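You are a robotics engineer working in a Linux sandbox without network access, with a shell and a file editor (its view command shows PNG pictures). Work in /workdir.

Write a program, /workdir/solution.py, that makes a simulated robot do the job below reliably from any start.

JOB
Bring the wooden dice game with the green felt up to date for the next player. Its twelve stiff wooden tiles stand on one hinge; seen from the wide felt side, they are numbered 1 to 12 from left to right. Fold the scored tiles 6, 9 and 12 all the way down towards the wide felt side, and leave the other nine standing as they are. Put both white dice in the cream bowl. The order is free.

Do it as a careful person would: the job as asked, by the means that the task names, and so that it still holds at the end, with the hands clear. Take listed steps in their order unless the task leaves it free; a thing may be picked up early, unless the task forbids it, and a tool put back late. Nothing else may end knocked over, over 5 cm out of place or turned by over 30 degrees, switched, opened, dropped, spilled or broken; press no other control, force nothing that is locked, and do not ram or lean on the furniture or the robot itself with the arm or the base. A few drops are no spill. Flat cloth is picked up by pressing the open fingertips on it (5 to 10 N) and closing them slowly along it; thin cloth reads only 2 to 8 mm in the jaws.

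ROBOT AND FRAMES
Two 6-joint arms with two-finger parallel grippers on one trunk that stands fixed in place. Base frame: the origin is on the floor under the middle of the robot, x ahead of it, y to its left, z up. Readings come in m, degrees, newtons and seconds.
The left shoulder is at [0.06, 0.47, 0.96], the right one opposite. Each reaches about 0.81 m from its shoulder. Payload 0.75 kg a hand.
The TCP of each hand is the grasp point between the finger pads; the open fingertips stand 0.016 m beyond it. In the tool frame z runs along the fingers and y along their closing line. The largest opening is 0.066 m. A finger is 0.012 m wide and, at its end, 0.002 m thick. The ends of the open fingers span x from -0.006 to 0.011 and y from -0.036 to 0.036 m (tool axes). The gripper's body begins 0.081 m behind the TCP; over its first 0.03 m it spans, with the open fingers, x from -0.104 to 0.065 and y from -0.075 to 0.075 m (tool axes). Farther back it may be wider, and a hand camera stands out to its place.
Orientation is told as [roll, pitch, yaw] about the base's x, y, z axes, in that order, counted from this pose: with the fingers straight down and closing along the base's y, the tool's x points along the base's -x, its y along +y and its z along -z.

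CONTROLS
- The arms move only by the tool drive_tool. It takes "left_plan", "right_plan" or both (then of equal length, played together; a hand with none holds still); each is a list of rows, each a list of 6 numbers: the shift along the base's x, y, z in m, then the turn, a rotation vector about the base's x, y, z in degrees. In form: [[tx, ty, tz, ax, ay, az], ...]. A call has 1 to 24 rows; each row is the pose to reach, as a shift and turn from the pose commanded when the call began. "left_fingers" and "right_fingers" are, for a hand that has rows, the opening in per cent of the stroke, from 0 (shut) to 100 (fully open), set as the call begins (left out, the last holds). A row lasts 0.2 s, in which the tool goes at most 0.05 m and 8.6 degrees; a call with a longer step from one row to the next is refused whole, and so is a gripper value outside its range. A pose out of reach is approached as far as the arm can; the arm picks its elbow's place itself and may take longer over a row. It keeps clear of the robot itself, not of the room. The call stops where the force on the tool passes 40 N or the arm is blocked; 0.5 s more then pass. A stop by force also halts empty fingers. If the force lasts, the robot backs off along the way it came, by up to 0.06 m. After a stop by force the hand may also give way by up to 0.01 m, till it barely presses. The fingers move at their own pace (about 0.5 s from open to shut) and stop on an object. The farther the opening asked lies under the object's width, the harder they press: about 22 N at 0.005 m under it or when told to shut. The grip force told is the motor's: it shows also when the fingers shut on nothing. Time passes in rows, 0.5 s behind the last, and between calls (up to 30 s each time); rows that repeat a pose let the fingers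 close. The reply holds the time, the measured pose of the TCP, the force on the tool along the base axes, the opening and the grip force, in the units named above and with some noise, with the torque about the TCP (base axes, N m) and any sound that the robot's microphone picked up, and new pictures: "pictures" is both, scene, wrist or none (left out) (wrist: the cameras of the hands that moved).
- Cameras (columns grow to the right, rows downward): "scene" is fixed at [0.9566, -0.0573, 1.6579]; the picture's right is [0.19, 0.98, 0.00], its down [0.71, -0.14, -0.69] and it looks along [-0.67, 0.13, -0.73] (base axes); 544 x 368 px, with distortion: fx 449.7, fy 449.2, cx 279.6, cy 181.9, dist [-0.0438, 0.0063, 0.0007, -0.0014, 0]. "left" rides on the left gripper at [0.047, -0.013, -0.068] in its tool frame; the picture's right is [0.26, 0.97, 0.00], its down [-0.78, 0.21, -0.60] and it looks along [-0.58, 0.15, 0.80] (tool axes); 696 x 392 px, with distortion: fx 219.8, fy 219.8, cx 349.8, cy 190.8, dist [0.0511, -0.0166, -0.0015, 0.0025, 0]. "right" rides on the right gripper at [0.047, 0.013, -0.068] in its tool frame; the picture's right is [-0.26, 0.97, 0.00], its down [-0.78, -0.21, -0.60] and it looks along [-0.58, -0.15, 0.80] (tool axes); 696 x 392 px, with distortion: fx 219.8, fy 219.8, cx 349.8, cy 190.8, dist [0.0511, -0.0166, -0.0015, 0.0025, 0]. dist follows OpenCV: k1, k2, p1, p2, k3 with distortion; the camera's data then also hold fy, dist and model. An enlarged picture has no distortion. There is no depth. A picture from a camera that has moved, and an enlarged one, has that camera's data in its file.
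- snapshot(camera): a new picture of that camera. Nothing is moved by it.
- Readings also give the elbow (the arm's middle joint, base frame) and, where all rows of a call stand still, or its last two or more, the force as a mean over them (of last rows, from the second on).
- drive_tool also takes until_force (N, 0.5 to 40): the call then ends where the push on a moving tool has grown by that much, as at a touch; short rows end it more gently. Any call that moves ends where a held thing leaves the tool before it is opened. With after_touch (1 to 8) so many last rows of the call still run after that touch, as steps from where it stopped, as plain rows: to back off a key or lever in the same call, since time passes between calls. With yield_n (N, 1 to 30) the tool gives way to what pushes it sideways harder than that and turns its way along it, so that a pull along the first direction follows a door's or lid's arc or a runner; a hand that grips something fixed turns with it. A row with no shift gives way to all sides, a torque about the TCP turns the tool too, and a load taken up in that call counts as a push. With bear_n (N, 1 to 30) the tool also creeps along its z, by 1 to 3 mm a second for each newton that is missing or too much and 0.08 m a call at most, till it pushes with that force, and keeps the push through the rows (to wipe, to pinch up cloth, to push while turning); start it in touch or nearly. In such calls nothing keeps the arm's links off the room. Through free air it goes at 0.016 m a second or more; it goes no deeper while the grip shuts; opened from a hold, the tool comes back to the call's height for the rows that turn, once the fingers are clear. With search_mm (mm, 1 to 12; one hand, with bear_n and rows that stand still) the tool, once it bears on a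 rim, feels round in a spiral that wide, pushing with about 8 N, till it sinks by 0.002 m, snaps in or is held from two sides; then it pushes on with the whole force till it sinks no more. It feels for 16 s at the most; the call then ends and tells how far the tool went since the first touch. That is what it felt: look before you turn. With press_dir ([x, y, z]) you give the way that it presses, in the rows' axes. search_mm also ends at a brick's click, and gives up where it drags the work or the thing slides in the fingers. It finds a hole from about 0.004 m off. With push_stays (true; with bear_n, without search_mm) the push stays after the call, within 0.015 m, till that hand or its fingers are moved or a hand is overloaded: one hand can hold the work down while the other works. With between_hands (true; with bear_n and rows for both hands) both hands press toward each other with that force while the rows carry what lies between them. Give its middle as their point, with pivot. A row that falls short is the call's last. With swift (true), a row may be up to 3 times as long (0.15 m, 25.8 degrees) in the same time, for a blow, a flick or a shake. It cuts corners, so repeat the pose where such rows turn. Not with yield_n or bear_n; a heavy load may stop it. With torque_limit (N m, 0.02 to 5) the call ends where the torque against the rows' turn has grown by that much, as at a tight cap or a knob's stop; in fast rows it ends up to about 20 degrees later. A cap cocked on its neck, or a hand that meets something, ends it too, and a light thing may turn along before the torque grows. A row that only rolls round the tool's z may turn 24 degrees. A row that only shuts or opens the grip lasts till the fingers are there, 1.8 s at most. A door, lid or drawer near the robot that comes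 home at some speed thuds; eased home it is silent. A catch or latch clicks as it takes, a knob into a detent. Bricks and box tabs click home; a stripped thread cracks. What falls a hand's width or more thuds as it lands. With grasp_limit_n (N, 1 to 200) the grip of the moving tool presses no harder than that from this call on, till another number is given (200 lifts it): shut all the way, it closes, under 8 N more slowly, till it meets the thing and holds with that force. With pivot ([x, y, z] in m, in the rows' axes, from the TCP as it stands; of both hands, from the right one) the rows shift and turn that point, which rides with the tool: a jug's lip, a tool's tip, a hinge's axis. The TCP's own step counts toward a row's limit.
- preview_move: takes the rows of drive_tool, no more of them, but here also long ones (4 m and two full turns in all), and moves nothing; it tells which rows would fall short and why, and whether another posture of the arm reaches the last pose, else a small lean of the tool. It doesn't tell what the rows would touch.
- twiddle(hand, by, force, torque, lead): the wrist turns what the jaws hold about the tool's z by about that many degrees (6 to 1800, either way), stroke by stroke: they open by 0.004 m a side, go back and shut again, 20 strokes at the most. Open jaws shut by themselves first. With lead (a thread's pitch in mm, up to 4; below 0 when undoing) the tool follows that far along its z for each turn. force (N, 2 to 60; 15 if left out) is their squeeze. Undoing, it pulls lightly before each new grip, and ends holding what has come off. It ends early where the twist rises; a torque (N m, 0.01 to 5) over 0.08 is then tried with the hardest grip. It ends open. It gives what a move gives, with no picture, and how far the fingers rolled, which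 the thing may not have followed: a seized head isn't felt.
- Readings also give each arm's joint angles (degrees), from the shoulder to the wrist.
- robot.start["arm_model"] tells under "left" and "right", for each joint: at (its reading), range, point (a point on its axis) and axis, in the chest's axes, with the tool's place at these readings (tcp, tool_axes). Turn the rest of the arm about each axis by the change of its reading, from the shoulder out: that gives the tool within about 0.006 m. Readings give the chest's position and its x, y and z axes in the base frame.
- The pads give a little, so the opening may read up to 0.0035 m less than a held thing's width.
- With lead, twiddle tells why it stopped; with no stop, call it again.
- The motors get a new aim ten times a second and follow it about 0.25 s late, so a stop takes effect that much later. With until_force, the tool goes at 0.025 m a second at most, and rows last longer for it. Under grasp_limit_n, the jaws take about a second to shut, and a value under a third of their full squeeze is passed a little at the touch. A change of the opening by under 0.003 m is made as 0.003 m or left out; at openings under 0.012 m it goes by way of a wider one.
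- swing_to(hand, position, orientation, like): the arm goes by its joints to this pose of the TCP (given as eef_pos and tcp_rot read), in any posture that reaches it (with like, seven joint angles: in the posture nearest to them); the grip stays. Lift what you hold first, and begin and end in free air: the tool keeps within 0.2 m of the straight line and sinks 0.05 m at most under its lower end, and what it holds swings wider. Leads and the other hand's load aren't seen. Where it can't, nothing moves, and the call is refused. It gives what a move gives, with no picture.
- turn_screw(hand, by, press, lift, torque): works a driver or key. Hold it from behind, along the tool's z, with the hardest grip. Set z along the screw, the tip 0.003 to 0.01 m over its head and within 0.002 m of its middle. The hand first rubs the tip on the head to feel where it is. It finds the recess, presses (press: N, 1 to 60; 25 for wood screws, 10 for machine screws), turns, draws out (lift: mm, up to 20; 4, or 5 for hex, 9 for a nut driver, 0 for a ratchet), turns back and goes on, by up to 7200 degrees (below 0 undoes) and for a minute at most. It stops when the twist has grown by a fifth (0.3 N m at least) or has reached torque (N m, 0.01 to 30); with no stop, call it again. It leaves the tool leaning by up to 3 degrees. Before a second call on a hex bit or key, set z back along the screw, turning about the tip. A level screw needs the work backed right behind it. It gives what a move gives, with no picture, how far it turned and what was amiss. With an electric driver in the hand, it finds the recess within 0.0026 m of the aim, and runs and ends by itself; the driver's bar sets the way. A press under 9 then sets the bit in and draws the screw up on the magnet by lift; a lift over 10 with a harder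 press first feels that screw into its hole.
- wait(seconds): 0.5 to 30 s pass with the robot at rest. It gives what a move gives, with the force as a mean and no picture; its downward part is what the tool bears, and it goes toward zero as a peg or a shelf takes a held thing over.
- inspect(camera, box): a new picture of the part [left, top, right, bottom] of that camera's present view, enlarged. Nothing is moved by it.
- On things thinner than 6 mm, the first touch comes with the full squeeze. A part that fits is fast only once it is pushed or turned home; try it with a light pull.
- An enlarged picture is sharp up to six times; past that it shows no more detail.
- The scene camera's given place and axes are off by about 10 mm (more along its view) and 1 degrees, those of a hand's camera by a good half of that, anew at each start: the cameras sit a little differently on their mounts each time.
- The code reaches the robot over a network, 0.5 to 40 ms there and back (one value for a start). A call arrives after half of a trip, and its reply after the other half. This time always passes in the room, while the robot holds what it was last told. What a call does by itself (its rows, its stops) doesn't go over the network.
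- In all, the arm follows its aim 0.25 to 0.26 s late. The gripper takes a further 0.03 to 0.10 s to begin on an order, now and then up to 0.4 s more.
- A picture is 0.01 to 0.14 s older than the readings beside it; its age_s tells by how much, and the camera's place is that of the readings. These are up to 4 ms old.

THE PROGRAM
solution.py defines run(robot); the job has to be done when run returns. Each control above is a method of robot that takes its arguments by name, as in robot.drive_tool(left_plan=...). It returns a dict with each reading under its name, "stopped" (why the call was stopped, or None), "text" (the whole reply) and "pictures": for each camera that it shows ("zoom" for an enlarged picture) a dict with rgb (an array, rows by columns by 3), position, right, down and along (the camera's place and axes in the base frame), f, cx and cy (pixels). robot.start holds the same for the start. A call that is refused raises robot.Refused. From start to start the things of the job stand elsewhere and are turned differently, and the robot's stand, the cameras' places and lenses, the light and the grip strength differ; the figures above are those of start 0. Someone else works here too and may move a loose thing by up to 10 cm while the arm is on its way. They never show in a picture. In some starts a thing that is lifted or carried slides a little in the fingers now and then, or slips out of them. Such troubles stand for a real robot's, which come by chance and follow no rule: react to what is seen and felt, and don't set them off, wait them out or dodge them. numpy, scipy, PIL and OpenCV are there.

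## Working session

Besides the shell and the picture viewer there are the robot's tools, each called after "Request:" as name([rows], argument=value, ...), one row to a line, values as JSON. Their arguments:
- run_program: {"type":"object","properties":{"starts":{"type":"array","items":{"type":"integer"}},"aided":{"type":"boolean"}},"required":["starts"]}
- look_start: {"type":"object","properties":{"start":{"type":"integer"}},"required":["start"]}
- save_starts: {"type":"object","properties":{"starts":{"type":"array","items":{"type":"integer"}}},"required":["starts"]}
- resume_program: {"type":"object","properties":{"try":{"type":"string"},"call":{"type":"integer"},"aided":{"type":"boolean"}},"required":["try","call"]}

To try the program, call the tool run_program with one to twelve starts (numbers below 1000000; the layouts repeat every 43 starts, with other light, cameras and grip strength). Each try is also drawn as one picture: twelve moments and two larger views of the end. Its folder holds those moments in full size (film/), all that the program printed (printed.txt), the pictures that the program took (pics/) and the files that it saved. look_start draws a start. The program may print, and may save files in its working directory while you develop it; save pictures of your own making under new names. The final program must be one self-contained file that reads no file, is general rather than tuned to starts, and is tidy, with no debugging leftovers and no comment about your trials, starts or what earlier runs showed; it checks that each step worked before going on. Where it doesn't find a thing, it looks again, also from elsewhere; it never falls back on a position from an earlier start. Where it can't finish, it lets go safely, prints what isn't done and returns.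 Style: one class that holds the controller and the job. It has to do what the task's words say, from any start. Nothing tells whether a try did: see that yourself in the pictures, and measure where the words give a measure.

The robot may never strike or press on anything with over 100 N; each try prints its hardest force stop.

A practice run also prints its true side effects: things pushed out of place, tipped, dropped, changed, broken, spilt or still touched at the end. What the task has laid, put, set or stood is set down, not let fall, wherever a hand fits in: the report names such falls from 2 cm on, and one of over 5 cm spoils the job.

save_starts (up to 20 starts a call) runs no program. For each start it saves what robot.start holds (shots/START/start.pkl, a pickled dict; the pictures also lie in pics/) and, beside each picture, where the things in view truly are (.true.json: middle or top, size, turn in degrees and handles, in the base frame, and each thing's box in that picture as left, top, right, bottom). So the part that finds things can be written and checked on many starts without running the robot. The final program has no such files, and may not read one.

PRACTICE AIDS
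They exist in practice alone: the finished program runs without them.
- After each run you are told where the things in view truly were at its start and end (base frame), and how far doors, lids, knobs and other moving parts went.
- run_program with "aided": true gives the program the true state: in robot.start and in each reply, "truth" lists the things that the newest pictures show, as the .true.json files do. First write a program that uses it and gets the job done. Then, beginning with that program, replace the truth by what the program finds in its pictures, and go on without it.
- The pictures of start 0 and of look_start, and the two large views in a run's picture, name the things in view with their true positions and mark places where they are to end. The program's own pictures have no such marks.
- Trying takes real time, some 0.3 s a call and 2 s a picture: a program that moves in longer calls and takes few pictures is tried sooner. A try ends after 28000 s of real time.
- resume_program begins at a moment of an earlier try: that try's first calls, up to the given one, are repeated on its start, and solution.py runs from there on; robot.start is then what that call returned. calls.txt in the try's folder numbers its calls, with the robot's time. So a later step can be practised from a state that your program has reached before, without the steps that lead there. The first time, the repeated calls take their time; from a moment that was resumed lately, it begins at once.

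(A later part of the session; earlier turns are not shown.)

```bash
cd /workdir && sed -n 1,430p core.py
```

```text
"""Fold tiles 6, 9 and 12 of the dice game and put both dice in the bowl.

Things are found by fitting their known shapes to the edges in the pictures.
Each hand camera is first calibrated on its own fingers, so that a thing is
measured from the fingertip itself, and the fingertip is then steered there on
the arm's readings. Lengths are in metres, angles in radians unless named.
"""
from types import SimpleNamespace

import cv2
import numpy as np
from scipy.ndimage import map_coordinates, maximum_filter
from scipy.spatial import ConvexHull
from scipy.spatial.transform import Rotation

SCORED = (12, 9, 6)
DICE = 2
HANDS = ("left", "right")
SIDE = {"left": 1, "right": -1}
UP = np.array([0.0, 0.0, 1.0])
CUBE = 2.0 * np.array(list(np.ndindex(2, 2, 2))) - 1

# The hand, in the tool frame.
STRAIGHT_DOWN = np.diag([-1.0, 1.0, -1.0])
TIP = np.array([0.002, 0.0, 0.016])
STROKE = 0.066
# How far a joint's command must reverse before the joint follows it fully, and
# how fast that play is taken up; the shoulder's grows with the arm's reach.
JOINT_PLAY = np.radians([0.3, 1.25, 0.0, 1.0, 0.2, 0.55, 0.2])
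PLAY_PER_METRE = np.radians([0.0, 2.1, 0.0, 0.0, 0.0, 0.0, 0.0])
PLAY_RATE = np.array([1.0, 6.5, 0.0, 2.3, 1.0, 1.2, 1.0])
CAMERA_PLACE = {hand: np.array([0.0475, -0.0125 * s, -0.0675]) for hand, s in SIDE.items()}
CAMERA_AXES = {
    hand: Rotation.from_matrix([[0.2561 * s, -0.7759, -0.5765],
                                [0.9666, 0.2056 * s, 0.1527 * s],
                                [-0.0007, -0.5964, 0.8027]]).as_matrix()
    for hand, s in SIDE.items()}

# The game. Its origin lies under its middle, x runs from the hinge across the
# wide felt and y from tile 1 to tile 12.
GAME_HALF = np.array([0.11, 0.17])
FELT_HALF = np.array([0.0955, 0.156])
FELT_HEIGHT = 0.0075
WALL_OFFSET, WALL_HEIGHT, WALL_ROUND = 0.0081, 0.030, 0.005
HINGE = np.array([-0.070, 0.0, 0.028])
TILE_PITCH = 0.026
TILE_LOW = np.array([-0.0046, -0.0115, -0.0047])
TILE_HIGH = np.array([0.0046, 0.0115, 0.0434])
TILE_LEAN_DEG, TOPPLE_DEG, FOLDED_DEG, TILE_PLAY_DEG = 20.0, 64.0, 120.0, 10.0
# The fingertip's ways round the hinge (x, z). The fingers widen toward the hand,
# so they only dip their very tip between the neighbours; a tile that is pushed
# well over usually drops the rest of the way, else it is pressed down.
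FOLD_PATH = ((-0.046, 0.037), (-0.037, 0.035), (-0.027, 0.0335), (-0.009, 0.0335), (0.010, 0.0335),
             (0.022, 0.029), (0.030, 0.022))
PRESS_PATH = ((0.030, 0.050), (0.034, 0.022), (0.039, 0.008), (0.040, -0.002))
RAISE_PATH = ((0.050, 0.032), (0.036, 0.029), (0.018, 0.032), (0.0, 0.034))
OVER_TILE = ((-0.010, 0.095), (-0.010, 0.062))
GAME_SPREAD = (0.02, 0.02, 0.008, 0.05, 0.04, 0.04, 1e-6)

DIE_HALF, DIE_ROUND = 0.008, 0.0025
BOWL_RADIUS, BOWL_HEIGHT = 0.069, 0.061
# The bowl's inner wall (radius, height).
BOWL_WALL = np.array([[0.0, 0.007], [0.026, 0.007], [0.040, 0.016], [0.051, 0.027],
                      [0.058, 0.039], [0.063, 0.051], [0.068, 0.061]])

COUNTER_GUESS = 0.92
TRAVEL_HEIGHT = 0.115
PICK_OPENING, RELEASE_OPENING = 0.044, 0.028
GRASP_DEPTH = 0.0045
# How far over the bowl's floor a die may be let go; the larger ones are for a bowl that is barely in reach.
RELEASE_HEIGHTS = (0.005, 0.008, 0.012, 0.016, 0.022, 0.03, 0.04)
# The part of the counter that is searched, as a grid.
CELL = 0.002
GRID = np.stack(np.meshgrid(np.arange(0.20, 0.86, CELL), np.arange(-0.80, 0.70, CELL),
                            indexing="ij"), -1)


# ---------------------------------------------------------------- geometry

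def turn(vector):
    return Rotation.from_rotvec(vector).as_matrix()


def turn_of(matrix):
    return Rotation.from_matrix(matrix).as_rotvec()


def unit(vectors):
    return vectors / (np.linalg.norm(vectors, axis=-1, keepdims=True) + 1e-12)


def flat(angle):
    return np.stack([np.cos(angle), np.sin(angle), np.zeros_like(angle)], -1)


def bearing(vector):
    return np.arctan2(vector[1], vector[0])


def apart(a, b):
    """The horizontal distance between two points."""
    return np.linalg.norm((a - b)[..., :2], axis=-1)


def leaning(heading, tilt_deg, toward):
    """The tool with its camera facing `heading` and its tip swung out `toward` a bearing."""
    return turn(np.radians(tilt_deg) * flat(toward - np.pi / 2)) @ turn(heading * UP) @ STRAIGHT_DOWN


def kinematics(model, angles):
    """The TCP, the tool's axes and their Jacobian at given joint angles."""
    rot, shift, axes, points = np.eye(3), np.zeros(3), [], []
    for axis, point, angle in zip(unit(np.array(model["axis"])), model["point"], angles - np.radians(model["at"])):
        axes.append(rot @ axis)
        points.append(rot @ point + shift)
        rot = rot @ turn(angle * axis)
        shift = points[-1] - rot @ point
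    tcp = rot @ model["tcp"] + shift
    return tcp, rot @ np.transpose(model["tool_axes"]), np.hstack([np.cross(axes, tcp - points), axes]).T


def joint_angles(model, tcp, rot, angles):
    """The joint angles, near the given ones, that bring the tool to a pose."""
    for _ in range(5):
        place, axes, jacobian = kinematics(model, angles)
        miss = np.r_[tcp - place, turn_of(rot @ axes.T)]
        angles = angles + np.linalg.solve(jacobian.T @ jacobian + 1e-4 * np.eye(len(angles)), jacobian.T @ miss)
    return angles


def stretch(angles):
    """A measure that is 1 with the elbow at right angles and grows as the arm straightens."""
    return 1 / np.sin(np.clip(angles[3], 0.25, np.pi / 2))


def box_distance(points, low, high):
    beyond = np.maximum(low - points, points - high)
    return np.linalg.norm(np.maximum(beyond, 0), axis=-1) + np.minimum(beyond.max(-1), 0)


def tile_frame(number, angle_deg):
    """The hinge point and the axes of a tile, in the game's frame."""
    return (HINGE + [0, (number - 6.5) * TILE_PITCH, 0],
            turn([0, np.radians(angle_deg - TILE_LEAN_DEG), 0]))


def finger_hulls(opening):
    """The corners of the convex parts of both fingers: a wedge and a bulge each."""
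    wedge = [[x, y, 0.017] for x in (-0.002, 0.0105) for y in (-0.001, 0.002)]
    wedge += [[x, y, -0.035] for x in (-0.020, 0.021) for y in (-0.001, 0.023)]
    bulge = [[x, y, z] for x in (-0.020, 0.021) for y, z in
             ((0, -0.028), (0.021, -0.028), (0.029, -0.036), (0.031, -0.045), (0.031, -0.06), (0, -0.06))]
    return [(np.array(part) + [0, opening / 2, 0]) * [1, side, 1]
            for side in (-1, 1) for part in (wedge, bulge)]


def wedge_distance(points):
    """How far points, measured from TIP in the tool's axes, are from the shut fingers."""
    x, y, z = np.moveaxis(points, -1, 0)
    faces = ((np.abs(y) - 0.0015, 0.475), (-x - 0.003, 0.38), (x - 0.0075, 0.32))
    return np.max([z] + [(beyond + slope * z) / np.hypot(1, slope) for beyond, slope in faces], axis=0)


def hand_points(hand, opening):
    """Points on the hand's surface above the fingertips, measured from TIP."""
    points = []
    for wedge, bulge in np.array(finger_hulls(opening), dtype=object).reshape(2, 2):
        points += [wedge[:4] + share * (wedge[4:] - wedge[:4]) for share in np.linspace(0.25, 1, 6)]
        points += [bulge, bulge[[3, 9]] - 0.03 * UP]
    block = np.array([[x, y, z] for x in (-1, 0, 1) for y in (-1, 0, 1) for z in (-1, 0, 1)])
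    points.append(CAMERA_PLACE[hand] + [0.005, 0, -0.007] + block * 0.012)
    points.append([[x, y, -0.081] for x in (-0.035, 0, 0.035) for y in np.linspace(-0.075, 0.075, 7)])
    points.append([[x, y, -0.081] for x in (-0.104, -0.07) for y in (-0.025, 0, 0.025)])
    return np.vstack(points) - TIP


# ---------------------------------------------------------------- pictures

def project(view, points):
    local = (points - view.pos) @ view.rot
    x, y = np.moveaxis(local[..., :2] / np.maximum(local[..., 2:], 1e-4), -1, 0)
    k1, k2, p1, p2, k3 = view.dist
    r = np.minimum(x * x + y * y, 3.6)
    gain = 1 + r * (k1 + r * (k2 + r * k3))
    return view.centre + view.focal * np.stack([x * gain + 2 * p1 * x * y + p2 * (r + 2 * x * x),
                                                y * gain + 2 * p2 * x * y + p1 * (r + 2 * y * y)], -1)


def rays(view, pixels):
    lens = np.array([[view.focal[0], 0, view.centre[0]], [0, view.focal[1], view.centre[1]], [0, 0, 1]])
    plane = cv2.undistortPoints(np.array(pixels, float).reshape(-1, 1, 2), lens, view.dist)[:, 0]
    return np.c_[plane, np.ones(len(plane))] @ view.rot.T


def on_plane(view, pixels, height):
    directions = rays(view, pixels)
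    return view.pos + directions * (height - view.pos[2]) / np.minimum(directions[:, 2:], -1e-6)


def in_sight(view, points):
    """Which points lie in the picture and not behind the fingers."""
    pixels = project(view, points)
    inside = ((pixels > 3) & (pixels < np.array(view.hidden.shape[::-1]) - 4)).all(-1)
    index = np.where(inside[..., None], pixels, 0).astype(int)
    return inside & ((points - view.pos) @ view.rot[:, 2] > 0.015) & ~view.hidden[index[..., 1], index[..., 0]]


def pixels_per_metre(view, point):
    return view.focal[0] / max((point - view.pos) @ view.rot[:, 2], 0.02)


def sample(image, pixels):
    return map_coordinates(image, [pixels[..., 1], pixels[..., 0]], order=1, mode="nearest")


def rise_across(image, pixels, reach):
    """How much an image rises across points, along vectors; for a stack of images, how much it changes at all."""
    if image.ndim == 3:
        return np.linalg.norm([rise_across(layer, pixels, reach) for layer in image], axis=0)
    return sample(image, pixels + reach) - sample(image, pixels - reach)


def edge_normals(view, points, tangents, toward=None):
    """Unit normals of edges in the picture, on the side that `toward` points to."""
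    pixels = project(view, points)
    normals = unit((project(view, points + 1e-4 * tangents) - pixels)[:, ::-1] * [1, -1])
    if toward is not None:
        normals *= np.sign(((project(view, points + 1e-4 * toward) - pixels) * normals).sum(1))[:, None]
    return normals


def find_steps(image, pixels, normals, radius):
    """Where the image rises most along each normal, and by how much."""
    along = np.arange(-radius - 0.5, radius + 0.51, 0.5)
    spots = pixels[:, None] + along[:, None] * normals[:, None]
    rise = (rise_across(image, spots, normals[:, None]) + rise_across(image, spots, 0.5 * normals[:, None])) / 2
    best = 1 + np.argmax((rise * (1 - 0.5 * (along / (radius + 0.5)) ** 2))[:, 1:-1], 1)
    before, peak, after = (rise[np.arange(len(best)), best + k] for k in (-1, 0, 1))
    between = (before - after) / np.minimum(before - 2 * peak + after, -1e-9)
    return along[best] + 0.25 * np.clip(between, -1, 1), peak


def best_shift(view, edges, shifts, gap):
    """The shift that puts a group of edges on the most contrast, and that contrast."""
    points, normals, image, least = edges
    contrast = rise_across(image, project(view, points + shifts[:, None]), gap * normals)
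    score = np.clip(contrast, -3 * least, 3 * least).sum(1)
    return shifts[np.argmax(score)], score.max()


def fit_edges(view, origin, rot, outline, radii, spread, pivot=None):
    """Fit a shape's place to the picture's edges.

    `outline(view, origin, rot)` gives groups of (points, normals, image, least
    rise). The unknowns, with their prior `spread`, are the shape's shift (3),
    its turn about the vertical (1) and the camera's turn about `pivot` (3).
    """
    pivot = view.pivot if pivot is None else pivot
    weight = 1 / np.array(spread, float) ** 2

    def placed(x):
        return pivot + turn(x[4:]) @ (origin + x[:3] - pivot), turn(x[4:]) @ turn(x[3] * UP) @ rot

    x = np.zeros(7)
    good = np.zeros(0, bool)
    for radius in radii:
        at, axes = placed(x)
        groups = []
        for points, normals, image, least in outline(view, at, axes):
            pixels = project(view, points)
            offset, rise = find_steps(image, pixels, normals, radius)
            groups.append(((points - at) @ axes, normals, pixels + offset[:, None] * normals, rise > least))
        local, normals, targets, clear = (np.concatenate(part) for part in zip(*groups))

        def misses(x):
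            at, axes = placed(x)
            return ((project(view, at + local @ axes.T) - targets) * normals).sum(1)

        scale = max(0.7, radius / 4)
        for _ in range(3):
            miss = misses(x)
            slope = np.stack([(misses(x + 1e-6 * e) - miss) / 1e-6 for e in np.eye(7)], 1)
            trust = clear / (scale ** 2 + miss ** 2) / 4
            x = x - np.linalg.solve(slope.T @ (trust[:, None] * slope) + np.diag(weight),
                                    slope.T @ (trust * miss) + weight * x)
        good = clear & (np.abs(misses(x)) < radius / 2)
    return SimpleNamespace(origin=origin + x[:3], rot=turn(x[3] * UP) @ rot, skew=x[4:], seen=placed(x),
                           count=int(good.sum()), share=good.sum() / max(len(good), 1))


def from_above(view, image, height):
    """An image resampled on the search grid at a height; NaN where it isn't seen."""
    points = np.dstack([GRID, np.full(GRID.shape[:2], height)])
    return np.where(in_sight(view, points), sample(image, project(view, points)), np.nan).astype(np.float32)


def pale_spots(view, height, inner, outer, least):
    """Places that are paler at radius `inner` than at `outer` nearly all round, best first."""
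    plan = from_above(view, view.blue, height)
    seen = np.isfinite(plan)
    plan = np.where(seen, cv2.blur(np.nan_to_num(plan), (3, 3))
                    / np.maximum(cv2.blur(seen.astype(np.float32), (3, 3)), 0.1), np.nan)
    pad = int(outer / CELL) + 1
    padded = np.pad(plan, pad, constant_values=np.nan)

    def shifted(offset):
        i, j = np.round(offset[:2] / CELL).astype(int) + pad
        return padded[i:i + plan.shape[0], j:j + plan.shape[1]]

    contrast = np.sort([shifted(inner * way) - shifted(outer * way)
                        for way in flat(np.arange(20) * np.pi / 10)], axis=0)
    ways = np.isfinite(contrast).sum(0)
    score = np.where(ways >= 8, np.take_along_axis(contrast, ways[None] // 6, 0)[0] * ways / 20, 0)
    score = cv2.GaussianBlur(score.astype(np.float32), (0, 0), 0.8)
    peaks = np.argwhere((score == maximum_filter(score, 11)) & (score > least) & (apart(GRID, view.pos[:2]) < view.reach))
    return [np.r_[GRID[i, j], height] for i, j in sorted(peaks, key=lambda p: -score[p[0], p[1]])]


# ---------------------------------------------------------------- outlines

def finger_outline(opening):
    """The three straight silhouette edges of each open fingertip."""
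    lines = (([0.0094, 0.0002, 0.0161], [0.205, 0.422, -1], [1, 0.3, 1], np.linspace(0.002, 0.028, 14)),
             ([0.0094, 0.0002, 0.0161], [-1, 0, 0], [0, -1, 0.3], np.linspace(0.0015, 0.009, 6)),
             ([-0.0009, 0.0002, 0.0161], [-0.33, 0.085, -1], [-0.3, -1, 0], np.linspace(0.002, 0.034, 14)))
    table = np.array([np.array([np.add(start, np.multiply(way, step)) + [0, opening / 2, 0], way, out])
                      * [1, side, 1] for side in (-1, 1) for start, way, out, steps in lines for step in steps])

    def outline(view, origin, rot):
        points, tangents, outward = np.moveaxis(table @ rot.T, 1, 0)
        points = points + origin
        return [(points, edge_normals(view, points, tangents, outward), view.light, 0.15)]
    return outline


def die_outline(view, origin, rot):
    ball = unit(np.array([p for p in np.ndindex(4, 4, 4) if any(p)], float))
    cloud = np.vstack([(DIE_HALF - DIE_ROUND + DIE_ROUND * ball) * corner for corner in CUBE]) @ rot.T + origin
    hull = cv2.convexHull(project(view, cloud).astype(np.float32), returnPoints=False)[:, 0]
    ring = cloud[np.r_[hull, hull[0]]]
    length = np.r_[0, np.cumsum(np.linalg.norm(np.diff(project(view, ring), axis=0), axis=1))]
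    steps = np.linspace(0, length[-1], 72, endpoint=False)
    points = np.stack([np.interp(steps, length, axis) for axis in ring.T], 1)
    normals = edge_normals(view, points, np.roll(points, 1, 0) - np.roll(points, -1, 0), origin - points)
    seen = in_sight(view, points)
    return [(points[seen], normals[seen], view.tones, 0.04)]


def rim_outline(view, origin, rot):
    spokes = flat(np.linspace(0, 2 * np.pi, 120, endpoint=False)) @ rot.T
    points = origin + BOWL_HEIGHT * rot[:, 2] + BOWL_RADIUS * spokes
    normals = edge_normals(view, points, np.cross(rot[:, 2], spokes), -spokes)
    seen = in_sight(view, points)
    return [(points[seen], normals[seen], view.blue, 0.04)]


def hits_box(eye, directions, low, high):
    first, second = (low - eye) / (directions + 1e-12), (high - eye) / (directions + 1e-12)
    return np.maximum(np.minimum(first, second).max(-1), 0) < np.maximum(first, second).min(-1)


def hits_tile(eye, directions, number, angle_deg):
    hinge, axes = tile_frame(number, angle_deg)
    return hits_box((eye - hinge) @ axes, directions @ axes, TILE_LOW, TILE_HIGH)


def meets_felt(eye, directions, angles):
    """Which rays, in the game's frame, reach the felt past the walls and the given tiles."""
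    spot = eye + directions * (FELT_HEIGHT - eye[2]) / np.minimum(directions[:, 2:], -1e-6)
    felt = (np.abs(spot[:, :2]) < FELT_HALF).all(1)
    for k in (0, 1):
        across, down = unit(directions[:, [k, 2]]).T
        for side in (-1, 1):
            wall = side * (FELT_HALF[k] + WALL_OFFSET)
            felt &= side * ((eye[k] - wall) * down + (WALL_HEIGHT - eye[2]) * across) > WALL_ROUND
    for number, angle in angles.items():
        felt[felt] = ~hits_tile(eye, directions[felt], number, angle)
    return felt


def game_outline(angles, with_gaps):
    """The borders of the felt as it is seen, and the gaps between the tiles' tops."""
    def outline(view, origin, rot):
        eye = (view.pos - origin) @ rot
        borders, gaps = [], []
        for k, side in ((0, -1), (0, 1), (1, -1), (1, 1)):
            across, along = np.eye(3)[k], np.eye(3)[1 - k]
            crest = side * (FELT_HALF[k] + WALL_OFFSET) * across + WALL_HEIGHT * UP
            sight = unit((crest - eye) * (across + UP))
            crest = crest + side * WALL_ROUND * (sight[2] * across - sight[k] * UP)
            for start in (side * FELT_HALF[k] * across + FELT_HEIGHT * UP, crest):
                borders += [(start + step * along, along)
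                            for step in np.linspace(-1, 1, 70 - 24 * k) * (FELT_HALF[1 - k] - 0.006)]
        for number, angle in angles.items():
            hinge, axes = tile_frame(number, angle)
            front, side_way, up = axes.T
            half, width, length = TILE_HIGH
            for edge in (half * front + length * up, -half * front + length * up, half * front + TILE_LOW[2] * up):
                borders += [(hinge + edge + step * side_way, side_way) for step in np.linspace(-0.008, 0.008, 4)]
            for side in (-1, 1):
                flank = hinge + side * width * side_way
                if angle > 45:
                    borders += [(flank + face * half * front + step * up, up)
                                for face in (-1, 1) for step in np.linspace(0.012, 0.039, 4)]
                else:
                    gaps += [(flank + (length - 0.0003) * up + step * front, front, -side * side_way)
                             for step in (-0.002, 0, 0.002)]

        points, tangents = np.moveaxis(np.array(borders) @ rot.T, 1, 0)
        seen = in_sight(view, points + origin)
        points, tangents = points[seen] + origin, tangents[seen]
        if not len(points):
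            return [(points, np.zeros((0, 2)), view.green, 0.1)]
        pixels, normals = project(view, points), edge_normals(view, points, tangents)
        a, b, c, d = (meets_felt(eye, rays(view, pixels + step * normals) @ rot, angles)
                      for step in (-2, -0.3, 0.3, 2))
        border = (a == b) & (c == d) & (a != d)
        groups = [(points[border], (normals * np.where(d, 1, -1)[:, None])[border], view.green, 0.1)]
        if with_gaps and gaps:
            points, tangents, inward = np.moveaxis(np.array(gaps) @ rot.T, 1, 0)
            points = points + origin
            normals = edge_normals(view, points, tangents, inward)
            width = ((project(view, points + TILE_PITCH * inward) - project(view, points)) * normals).sum(1)
            seen = in_sight(view, points) & (width > 12)
            groups.append((points[seen], normals[seen], view.light, 0.08))
        return groups
    return outline


def tile_angles(view, origin, rot, angles):
```

```bash
cd /workdir && sed -n 430,840p core.py
```

```text
def tile_angles(view, origin, rot, angles):
    """The angle of each near tile that the picture leaves no doubt about, from the felt that it covers."""
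    rows, columns = np.nonzero(~view.hidden)
    eye, directions = (view.pos - origin) @ rot, view.sights[rows, columns] @ rot
    over_felt = meets_felt(eye, directions, {})
    directions = directions[over_felt]
    rows, columns = rows[over_felt], columns[over_felt]
    wood = view.green < 0.1
    wood &= view.rgb[..., 0] > 0.3 * np.median(view.rgb[rows, columns, 0][wood[rows, columns]])
    covered = 2 * cv2.blur(wood.astype(np.float32), (3, 3))[rows, columns] - 1
    choices = np.arange(0, FOLDED_DEG + 1, 2.5)
    found = {}
    for number in 2 * sorted(angles):
        hinge = tile_frame(number, 0)[0]
        if abs(eye[1] - hinge[1]) > 4.5 * TILE_PITCH:
            continue
        near = hits_box(eye - hinge, directions, np.array([-0.021, -0.012, -0.014]), np.array([0.045, 0.012, 0.045]))
        others = {n: a for n, a in {**angles, **found}.items() if n != number}
        near[near] = meets_felt(eye, directions[near], others)
        hit = np.array([hits_tile(eye, directions[near], number, angle) for angle in choices])
        score = hit @ covered[near]
        best = np.argmax(score)
        rivals = np.abs(choices - choices[best]) >= 20
        found.pop(number, None)
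        if (score[best] - score[rivals] >= 20 + 0.3 * (hit[rivals] != hit[best]).sum(1)).all():
            found[number] = choices[best]
    return found


def dark_spots(view, region):
    """The middles of the small dark marks within a mask."""
    size = 2 * int(view.rgb.shape[0] / 30) + 1
    bright = view.rgb.max(2)
    ground = cv2.morphologyEx(bright, cv2.MORPH_CLOSE, np.ones((size, size), np.uint8))
    count, _, stats, middles = cv2.connectedComponentsWithStats(((bright < 0.6 * ground) & region).astype(np.uint8))
    return middles[1:][stats[1:, cv2.CC_STAT_AREA] >= 3]


def covered_by(view, points):
    """The pixels that the convex body round some points covers."""
    faces = ConvexHull(np.vstack([points - view.pos, np.zeros(3)]), qhull_options="QJ").equations
    return (view.sights @ faces[faces[:, 3] > -1e-7, :3].T < 0).all(-1)


# ---------------------------------------------------------------- the job

class DiceGameJob:
    def __init__(self, robot):
        self.robot = robot
        self.state = robot.start
        self.arm = {}
        for hand in HANDS:
            model = robot.start["arm_model"][hand]
            shoulder, elbow, wrist = (np.array(model["point"][k]) for k in (1, 3, 5))
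            self.arm[hand] = SimpleNamespace(
                model=model, lead=np.zeros(len(JOINT_PLAY)), shoulder=shoulder + robot.start["chest position"],
                span=np.linalg.norm(elbow - shoulder) + np.linalg.norm(wrist - elbow),
                hand_length=np.linalg.norm(np.array(model["tcp"]) - wrist) + TIP[2],
                wrist_limit=np.radians(model["range"][5][1]),
                camera_place=CAMERA_PLACE[hand], camera_axes=CAMERA_AXES[hand],
                bias=np.eye(3), holding=False)
        self.counter = COUNTER_GUESS
        self.game = None
        self.game_heading = None
        self.angles = {number: 0.0 for number in range(1, 13)}
        self.unchecked = set(self.angles)
        self.doubtful = set()
        self.bowl = None
        self.bowl_known = False
        self.dice = []
        self.pick_places = []
        self.missed_picks = []
        self.last_held = None
        self.placed = 0

    # ------------------------------------------------------------ moving

    def pose(self, hand):
        """The fingertip's place and the tool's axes, the latter with the measured bias."""
        read = Rotation.from_euler("xyz", self.state[hand + "_tcp_rot"], degrees=True).as_matrix() @ STRAIGHT_DOWN
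        return self.state[hand + "_eef_pos"] + read @ TIP, self.arm[hand].bias @ read

    def opening(self, hand):
        return self.state[hand + "_opening"]

    def drive(self, hand, rows, **options):
        self.state = self.robot.drive_tool(**{hand + "_plan": [list(map(float, row)) for row in rows]}, **options)
        if self.arm[hand].holding:
            self.last_held = self.pose(hand)[0]
            if self.opening(hand) < DIE_HALF:
                self.arm[hand].holding = False
                raise RuntimeError("the die slipped out of the fingers")

    def grip(self, hand, opening):
        if abs(self.opening(hand) - opening) > 0.002:
            self.drive(hand, np.zeros((4, 6)), **{hand + "_fingers": 100 * opening / STROKE})

    def steer(self, hand, shift, spin, count):
        """Go a straight way in so many rows, with the command leading each joint by its play.

        The hand strays from its readings within a call that flexes a nearly
        straight elbow much, so such a call is cut short. Tells whether it was whole.
        """
        arm = self.arm[hand]
        start = angles = np.radians(self.state[hand + "_joint angles"])
        tcp, rot, _ = kinematics(arm.model, angles)
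        commanded, commanded_rot, _ = kinematics(arm.model, angles + arm.lead)
        play = (JOINT_PLAY + PLAY_PER_METRE * apart(self.pose(hand)[0] + shift, arm.shoulder)) / 2
        rows = []
        while len(rows) < min(count, 24) and abs(stretch(angles) - stretch(start)) < 0.3:
            share = (len(rows) + 1) / count
            step = joint_angles(arm.model, tcp + share * shift, turn(share * spin) @ rot, angles) - angles
            angles = angles + step
            arm.lead = np.clip(arm.lead + np.clip(PLAY_RATE * step, -play, play), -play, play)
            place, axes, _ = kinematics(arm.model, angles + arm.lead)
            rows.append(np.r_[place - commanded, np.degrees(turn_of(axes @ commanded_rot.T))])
        self.drive(hand, rows)
        return len(rows) == count

    def move(self, hand, tip, rot, within=0.006, tries=5, step=0.02):
        """Bring the fingertip to a place, adding what the soft joints fall short by; gives the miss."""
        arm, stops = self.arm[hand], 0
        for _ in range(tries + 8):
            now, now_rot = self.pose(hand)
            spin = turn_of(arm.bias.T @ rot @ now_rot.T @ arm.bias)
            if not tries or np.linalg.norm(tip - now) < within and np.linalg.norm(spin) < 0.045:
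                break
            shift = tip - now - (rot - now_rot) @ TIP
            pace = min(step, 0.03 / stretch(np.radians(self.state[hand + "_joint angles"])) ** 1.5)
            tries -= self.steer(hand, shift, spin, int(max(np.linalg.norm(shift) / pace, np.linalg.norm(spin) / 0.08, 1)) + 1)
            stops += bool(self.state["stopped"])
            if stops > 1:
                raise RuntimeError("the %s arm was stopped: %s" % (hand, self.state["stopped"]))
        return np.linalg.norm(tip - self.pose(hand)[0])

    def above(self, tip, rot, height=TRAVEL_HEIGHT):
        """The point back along the fingers that lies at a height over the counter."""
        return tip + rot[:, 2] * (self.counter + height - tip[2]) / rot[2, 2]

    def rise(self, hand):
        """Lift a hand to the travel height, as steeply as its reach allows."""
        tip, rot = self.pose(hand)
        if tip[2] < self.counter + TRAVEL_HEIGHT - 0.02:
            backs = np.arange(0, 0.07, 0.005)
            goals = np.r_[tip[:2], self.counter + TRAVEL_HEIGHT] - backs[:, None] * flat(self.azimuth(hand, tip))
            goal = goals[np.argmin(self.strain(hand, goals, rot) + (backs / 0.04) ** 2)]
            if self.move(hand, goal, rot, within=0.01) > 0.025:
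                raise RuntimeError("the %s hand does not come up" % hand)

    def travel(self, hand, tip, rot):
        """Go to a pose above the things, with the other hand out of the way."""
        other = HANDS[1 - HANDS.index(hand)]
        if apart(self.pose(other)[0], tip) < 0.4 and apart(self.pose(other)[0], self.rest(other)) > 0.05:
            self.park(other)
        self.rise(hand)
        self.move(hand, tip, rot)

    def rest(self, hand):
        return self.arm[hand].shoulder * [1, 1, 0] + [0.24, 0, self.robot.start[hand + "_eef_pos"][2] - TIP[2]]

    def park(self, hand):
        self.rise(hand)
        self.move(hand, self.rest(hand), STRAIGHT_DOWN, within=0.015)

    # ------------------------------------------------------------ planning

    def azimuth(self, hand, point):
        return bearing(point - self.arm[hand].shoulder)

    def nearer_hand(self, point):
        return min(HANDS, key=lambda hand: apart(point, self.arm[hand].shoulder) + 0.2 * apart(point, self.pose(hand)[0]))

    def strain(self, hand, tips, rot):
        """A cost that grows as the arm nears its full stretch or the wrist its stop."""
        arm = self.arm[hand]
        fingers = rot[..., 2] @ arm.bias
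        wrist = tips - arm.hand_length * fingers - arm.shoulder
        span = np.maximum(np.linalg.norm(wrist, axis=-1),
                          np.linalg.norm(tips - arm.hand_length * rot[..., 2] - arm.shoulder, axis=-1))
        pitch = np.arcsin(wrist[..., 2] / span) - np.arccos(np.minimum(span / arm.span, 1))
        forearm = unit(wrist * [1, 1, 0]) * np.cos(pitch)[..., None] + np.sin(pitch)[..., None] * UP
        bend = np.arccos(np.clip((forearm * fingers).sum(-1), -1, 1))
        return (np.maximum(span - (arm.span - 0.04), 0) / 0.02) ** 2 \
            + (np.maximum(span - (arm.span - 0.014), 0) / 0.002) ** 2 \
            + np.degrees(np.maximum(bend - (arm.wrist_limit - 0.08), 0)) ** 2

    def clearance(self, points, tile=None):
        """How far points are from the counter, the game (but for one tile) and the bowl."""
        gap = points[..., 2] - self.counter
        if self.game is not None:
            local = (points - self.game.origin) @ self.game.rot
            section = np.stack([box_distance(local[..., :2], -GAME_HALF, GAME_HALF), local[..., 2]], -1)
            gap = np.minimum(gap, box_distance(section, np.array([-1.0, 0]), np.array([0, FELT_HEIGHT])))
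            gap = np.minimum(gap, box_distance(section, np.array([-0.012, 0]), np.array([0, WALL_HEIGHT + WALL_ROUND])))
            if gap.min() < 0.06:
                for number, angle in self.angles.items():
                    if number != tile:
                        hinge, axes = tile_frame(number, angle)
                        gap = np.minimum(gap, box_distance((local - hinge) @ axes, TILE_LOW, TILE_HIGH))
        if self.bowl is not None:
            section = np.stack([apart(points, self.bowl), points[..., 2] - self.bowl[2]], -1)
            wall = np.min([np.linalg.norm(section - a - (b - a) * np.clip(
                (section - a) @ (b - a) / ((b - a) @ (b - a)), 0, 1)[..., None], axis=-1)
                for a, b in zip(BOWL_WALL[:-1], BOWL_WALL[1:])], axis=0)
            under = section[..., 1] < np.interp(section[..., 0], *BOWL_WALL.T, right=-1)
            gap = np.minimum(gap, np.where(under, wall - 0.008, wall))
        return gap

    def cheapest(self, hand, options, opening, tile=None, avoid=()):
        """Of options (cost, tool axes, fingertip path), the best in reach and clear of things."""
        body = hand_points(hand, opening)
        best = SimpleNamespace(cost=np.inf)
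        costs, rots, paths = (np.array(part) for part in zip(*options))
        costs = costs + self.strain(hand, paths, rots[:, None]).max(1)
        order = np.argsort(costs)
        for cost, rot, path in zip(costs[order], rots[order], paths[order]):
            if cost >= best.cost:
                break
            points = path[:, None] + body @ rot.T
            gap = self.clearance(points, tile).min()
            for point in avoid:
                gap = min(gap, np.linalg.norm(points - point, axis=-1).min() - 0.012)
            cost += (max(0.009 - gap, 0) / 0.003) ** 2 + (max(0.004 - gap, 0) / 0.0012) ** 2
            if cost < best.cost:
                best = SimpleNamespace(cost=cost, rot=rot, path=path, gap=gap, hand=hand)
        return best

    def approach(self, tip, rot):
        """The straight way in along the fingers, from the travel height to a point."""
        return np.array([self.above(tip, rot), tip - 0.04 * rot[:, 2], tip - 0.02 * rot[:, 2], tip])

    def look_from(self, hand, tip, heading=None):
        """Hold the fingertip near a point, as upright as the arm allows."""
        toward = self.azimuth(hand, tip)
        heading = toward if heading is None else heading
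        options = [(self.strain(hand, spot, rot) + (tilt / 12) ** 2 + (back / 0.02) ** 2, spot, rot)
                   for tilt in range(0, 45, 4) for rot in [leaning(heading, tilt, toward)]
                   for back in np.arange(0, 0.4, 0.02) for spot in [tip - back * flat(toward)]]
        self.travel(hand, *min(options, key=lambda option: option[0])[1:])

    # ------------------------------------------------------------ seeing

    def make_view(self, camera, picture):
        """A picture with its camera's best known place, and the images that edges are sought in."""
        red, green, blue = np.moveaxis(cv2.GaussianBlur(picture["rgb"].astype(np.float32), (0, 0), 0.7), -1, 0)
        axes = np.array([picture["right"], picture["down"], picture["along"]]).T
        view = SimpleNamespace(
            camera=camera, rgb=picture["rgb"], pos=np.array(picture["position"], float),
            rot=Rotation.from_matrix(axes).as_matrix(), centre=np.array([picture["cx"], picture["cy"]]),
            focal=np.array([picture["f"], picture.get("fy", picture["f"])]),
            dist=np.array(picture.get("dist", np.zeros(5)), float), hidden=np.zeros(red.shape, bool),
            green=(green - red) / (green + red + 20), light=np.log(red + green + 60),
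            white=(blue + 10) / (np.maximum(red, green) + 10), blue=blue / 255)
        view.tones = np.array([view.white, 0.6 * view.light])
        view.pivot, view.reach, hulls = view.pos, np.inf, []
        if camera in HANDS:
            arm = self.arm[camera]
            read = view.rot @ CAMERA_AXES[camera].T
            view.pivot = view.pos + read @ (TIP - CAMERA_PLACE[camera])
            view.bias, view.tool, view.reach = arm.bias, arm.bias @ read, 0.35
            view.tcp = view.pivot - view.tool @ TIP
            view.pos, view.rot = view.tcp + view.tool @ arm.camera_place, view.tool @ arm.camera_axes
            held = [TIP - GRASP_DEPTH * UP + 1.4 * DIE_HALF * CUBE] if arm.holding else []
            hulls = [view.tcp + hull @ view.tool.T for hull in finger_hulls(self.opening(camera)) + held]
        view.sights = rays(view, np.indices(red.shape)[::-1].reshape(2, -1).T).reshape(*red.shape, 3)
        for hull in hulls:
            view.hidden |= covered_by(view, hull)
        return view

    def look(self, camera):
        """A new picture. A hand first holds its pose for a row, which brings it closest to its readings."""
        if camera in HANDS:
            self.drive(camera, np.zeros((1, 6)))
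        return self.make_view(camera, self.robot.snapshot(camera=camera)["pictures"][camera])

    def zoom(self, view, point, radius):
        """An enlarged picture of what lies within a radius of a point."""
        size = np.array(view.rgb.shape[1::-1])
        half = size / 2 * np.clip(2 * radius * pixels_per_metre(view, point) / size[1], 1 / 6, 0.98)
        middle = np.clip(project(view, point), half, size - half)
        box = [int(value) for value in np.r_[middle - half, middle + half]]
        return self.make_view(view.camera, self.robot.inspect(camera=view.camera, box=box)["pictures"]["zoom"])

    def calibrate(self, hand):
        """Find how the camera sits on its mount, from the open fingers in its picture."""
        arm = self.arm[hand]
        self.grip(hand, STROKE)
        for aside in (0.2, 0.05, 0.3, None):
            view = self.look(hand)
            outline = finger_outline(self.opening(hand))
            points, normals, image, least = outline(view, view.tcp, view.tool)[0]
            span = np.arange(-0.0195, 0.02, 0.0013)
            shifts = np.stack(np.meshgrid(span, span, 1.7 * span), -1).reshape(-1, 3) @ view.rot.T
            shift = best_shift(view, (points[::2], normals[::2], image, least), shifts, 2.5)[0]
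            fit = fit_edges(view, view.tcp + shift, view.tool, outline, (8, 6, 4, 3, 2, 2),
                            [0.02] * 3 + [1e-6] + [0.01] * 3, pivot=view.pos)
            if fit.share > 0.74:
                tcp, tool = fit.seen
                arm.camera_place, arm.camera_axes = (view.pos - tcp) @ tool, tool.T @ view.rot
                return
            if aside:
                self.look_from(hand, np.array([0.4, SIDE[hand] * aside, self.counter + 0.16]))
        raise RuntimeError("the %s camera does not show its fingers clearly" % hand)

    def straighten(self, view, fit):
        """Things stand upright, so the lean that a fit shows is the hand's own."""
        if view.camera in HANDS:
            arm = self.arm[view.camera]
            arm.bias = turn(-fit.skew * [1, 1, 0]) @ view.bias

    def viewpoints(self, near=None):
        """Pictures from one place after another, those closest to a point first."""
        yield self.look("scene")
        spots = [np.array([x, y, self.counter + 0.21]) for x in (0.30, 0.42) for y in (-0.08, 0.12, -0.28, 0.32, -0.48)]
        if near is not None:
            spots.sort(key=lambda spot: apart(spot, near))
        for spot in spots:
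            hand = self.nearer_hand(spot)
            self.look_from(hand, spot, self.azimuth(hand, spot) / 3)
            self.grip(hand, STROKE)
            yield self.look(hand)

    def felt_middle(self, view):
        """The middle of the largest green patch on the counter, if it can be the felt."""
        height = self.counter + FELT_HEIGHT
        plan = from_above(view, np.minimum(view.green, 0.6 - view.white + view.green), height) > 0.12
        count, _, stats, middles = cv2.connectedComponentsWithStats(plan.astype(np.uint8))
        if count < 2 or stats[1:, cv2.CC_STAT_AREA].max() * CELL ** 2 < 0.012:
            return None
        column, row = middles[1 + np.argmax(stats[1:, cv2.CC_STAT_AREA])].astype(int)
        return np.r_[GRID[row, column], self.counter]

    def match_game(self, view, middle):
        """The game's rough place, each way round: the turn and shift at which its felt matches the green best."""
        plan = np.nan_to_num(np.sign(from_above(view, view.green, self.counter + FELT_HEIGHT) - 0.1))[::2, ::2]
        half = 56
        plan = np.pad(plan, half)
        span = np.arange(-half, half + 1) * 2 * CELL
        spots = np.stack(np.meshgrid(span, span, [FELT_HEIGHT], indexing="ij"), -1).reshape(-1, 3)
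        matches = []
        for yaw in np.radians(np.arange(0, 360, 5)):
            rot = turn(yaw * UP)
            local, eye = spots @ rot, (view.pos - middle) @ rot
            inside = (np.abs(local[:, :2]) < GAME_HALF + 0.015).all(1)
            pattern = np.zeros(len(spots), np.float32)
            pattern[inside] = 2.0 * meets_felt(eye, local[inside] - eye, self.angles) - 1
            score = cv2.matchTemplate(plan, pattern.reshape(len(span), -1), cv2.TM_CCORR)
            row, column = np.unravel_index(np.argmax(score), score.shape)
            matches.append((score.max(), np.r_[GRID[2 * row, 2 * column], self.counter], rot))
        matches = [match[1:] for match in sorted(matches, key=lambda match: -match[0])]
        return matches[0], next(match for match in matches if match[1][:, 0] @ matches[0][1][:, 0] < -0.9)

    def fit_game(self, view, guesses, radii):
        """Measure the game in a hand's picture; gives its place as that camera sees it, or None.

        The game stands level and at the heading that the fixed camera saw, so
        what turn is left between that and the picture is the hand's own.
        """
        fits = []
        for origin, rot in guesses:
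            for offset in ((0, 0), (0, -0.012), (0, 0.012), (-0.014, 0), (0.014, 0)):
                rough = fit_edges(view, origin + rot[:, :2] @ offset, rot, game_outline(self.angles, False),
                                  radii, GAME_SPREAD)
                fits.append(fit_edges(view, *rough.seen, game_outline(self.angles, True), (6, 4, 3, 2, 2), GAME_SPREAD))
                if fits[-1].share > 0.85:
                    break
        fit = max(fits, key=lambda fit: fit.share * fit.count)
        if fit.share < (0.8 if len(guesses) > 1 else 0.65) or fit.count < 80:
            return None
        at, axes = fit.seen
        level = turn(np.cross(axes[:, 2], UP))
        if self.game_heading is not None:
            twist = np.arctan(np.tan(self.game_heading - bearing(level @ axes[:, 0])))
            level = turn(twist * UP * (abs(twist) < 0.16)) @ level
        self.game = SimpleNamespace(origin=view.pivot + level @ (at - view.pivot), rot=level @ axes)
        self.arm[view.camera].bias = level @ view.bias
        return fit.seen

    def find_game(self):
        self.game_heading = None
        for view in self.viewpoints(self.game and self.game.origin):
            middle = self.felt_middle(view)
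            if middle is None:
                continue
            if view.camera not in HANDS:
                fit = fit_edges(view, *self.match_game(view, middle)[0], game_outline(self.angles, False),
                                (8, 6, 4, 3, 2, 2), GAME_SPREAD)
                if fit.share > 0.6 and fit.count >= 60:
                    self.game_heading = bearing(fit.rot[:, 0])
            hand = self.nearer_hand(middle)
            self.grip(hand, STROKE)
            for back, height in ((0.10, 0.2), (0.14, 0.24)):
                self.look_from(hand, middle + [-back, 0, height], 0.0)
                view = self.look(hand)
                closer = self.felt_middle(view)
                if closer is not None:
                    middle = closer
                    if self.fit_game(view, self.match_game(view, middle), (24, 16, 10, 6)) is not None:
                        self.counter = self.game.origin[2]
                        return
        raise RuntimeError("the game is not found")

    def fit_bowl(self, view, near=None):
        """Find the bowl by its rim; tells whether the picture shows it."""
        spots = pale_spots(view, self.counter + BOWL_HEIGHT, BOWL_RADIUS - 0.015, BOWL_RADIUS + 0.015, 0.02)
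        if near is not None:
            spots = [near] + [spot for spot in spots if apart(spot, near) < 0.15]
        span = np.arange(-0.03, 0.031, 0.003)
        shifts = np.stack(np.meshgrid(span, span, span[6:-6:2]), -1).reshape(-1, 3)
        for guess in spots[:6]:
            guess = guess * [1, 1, 0] + self.counter * UP
```

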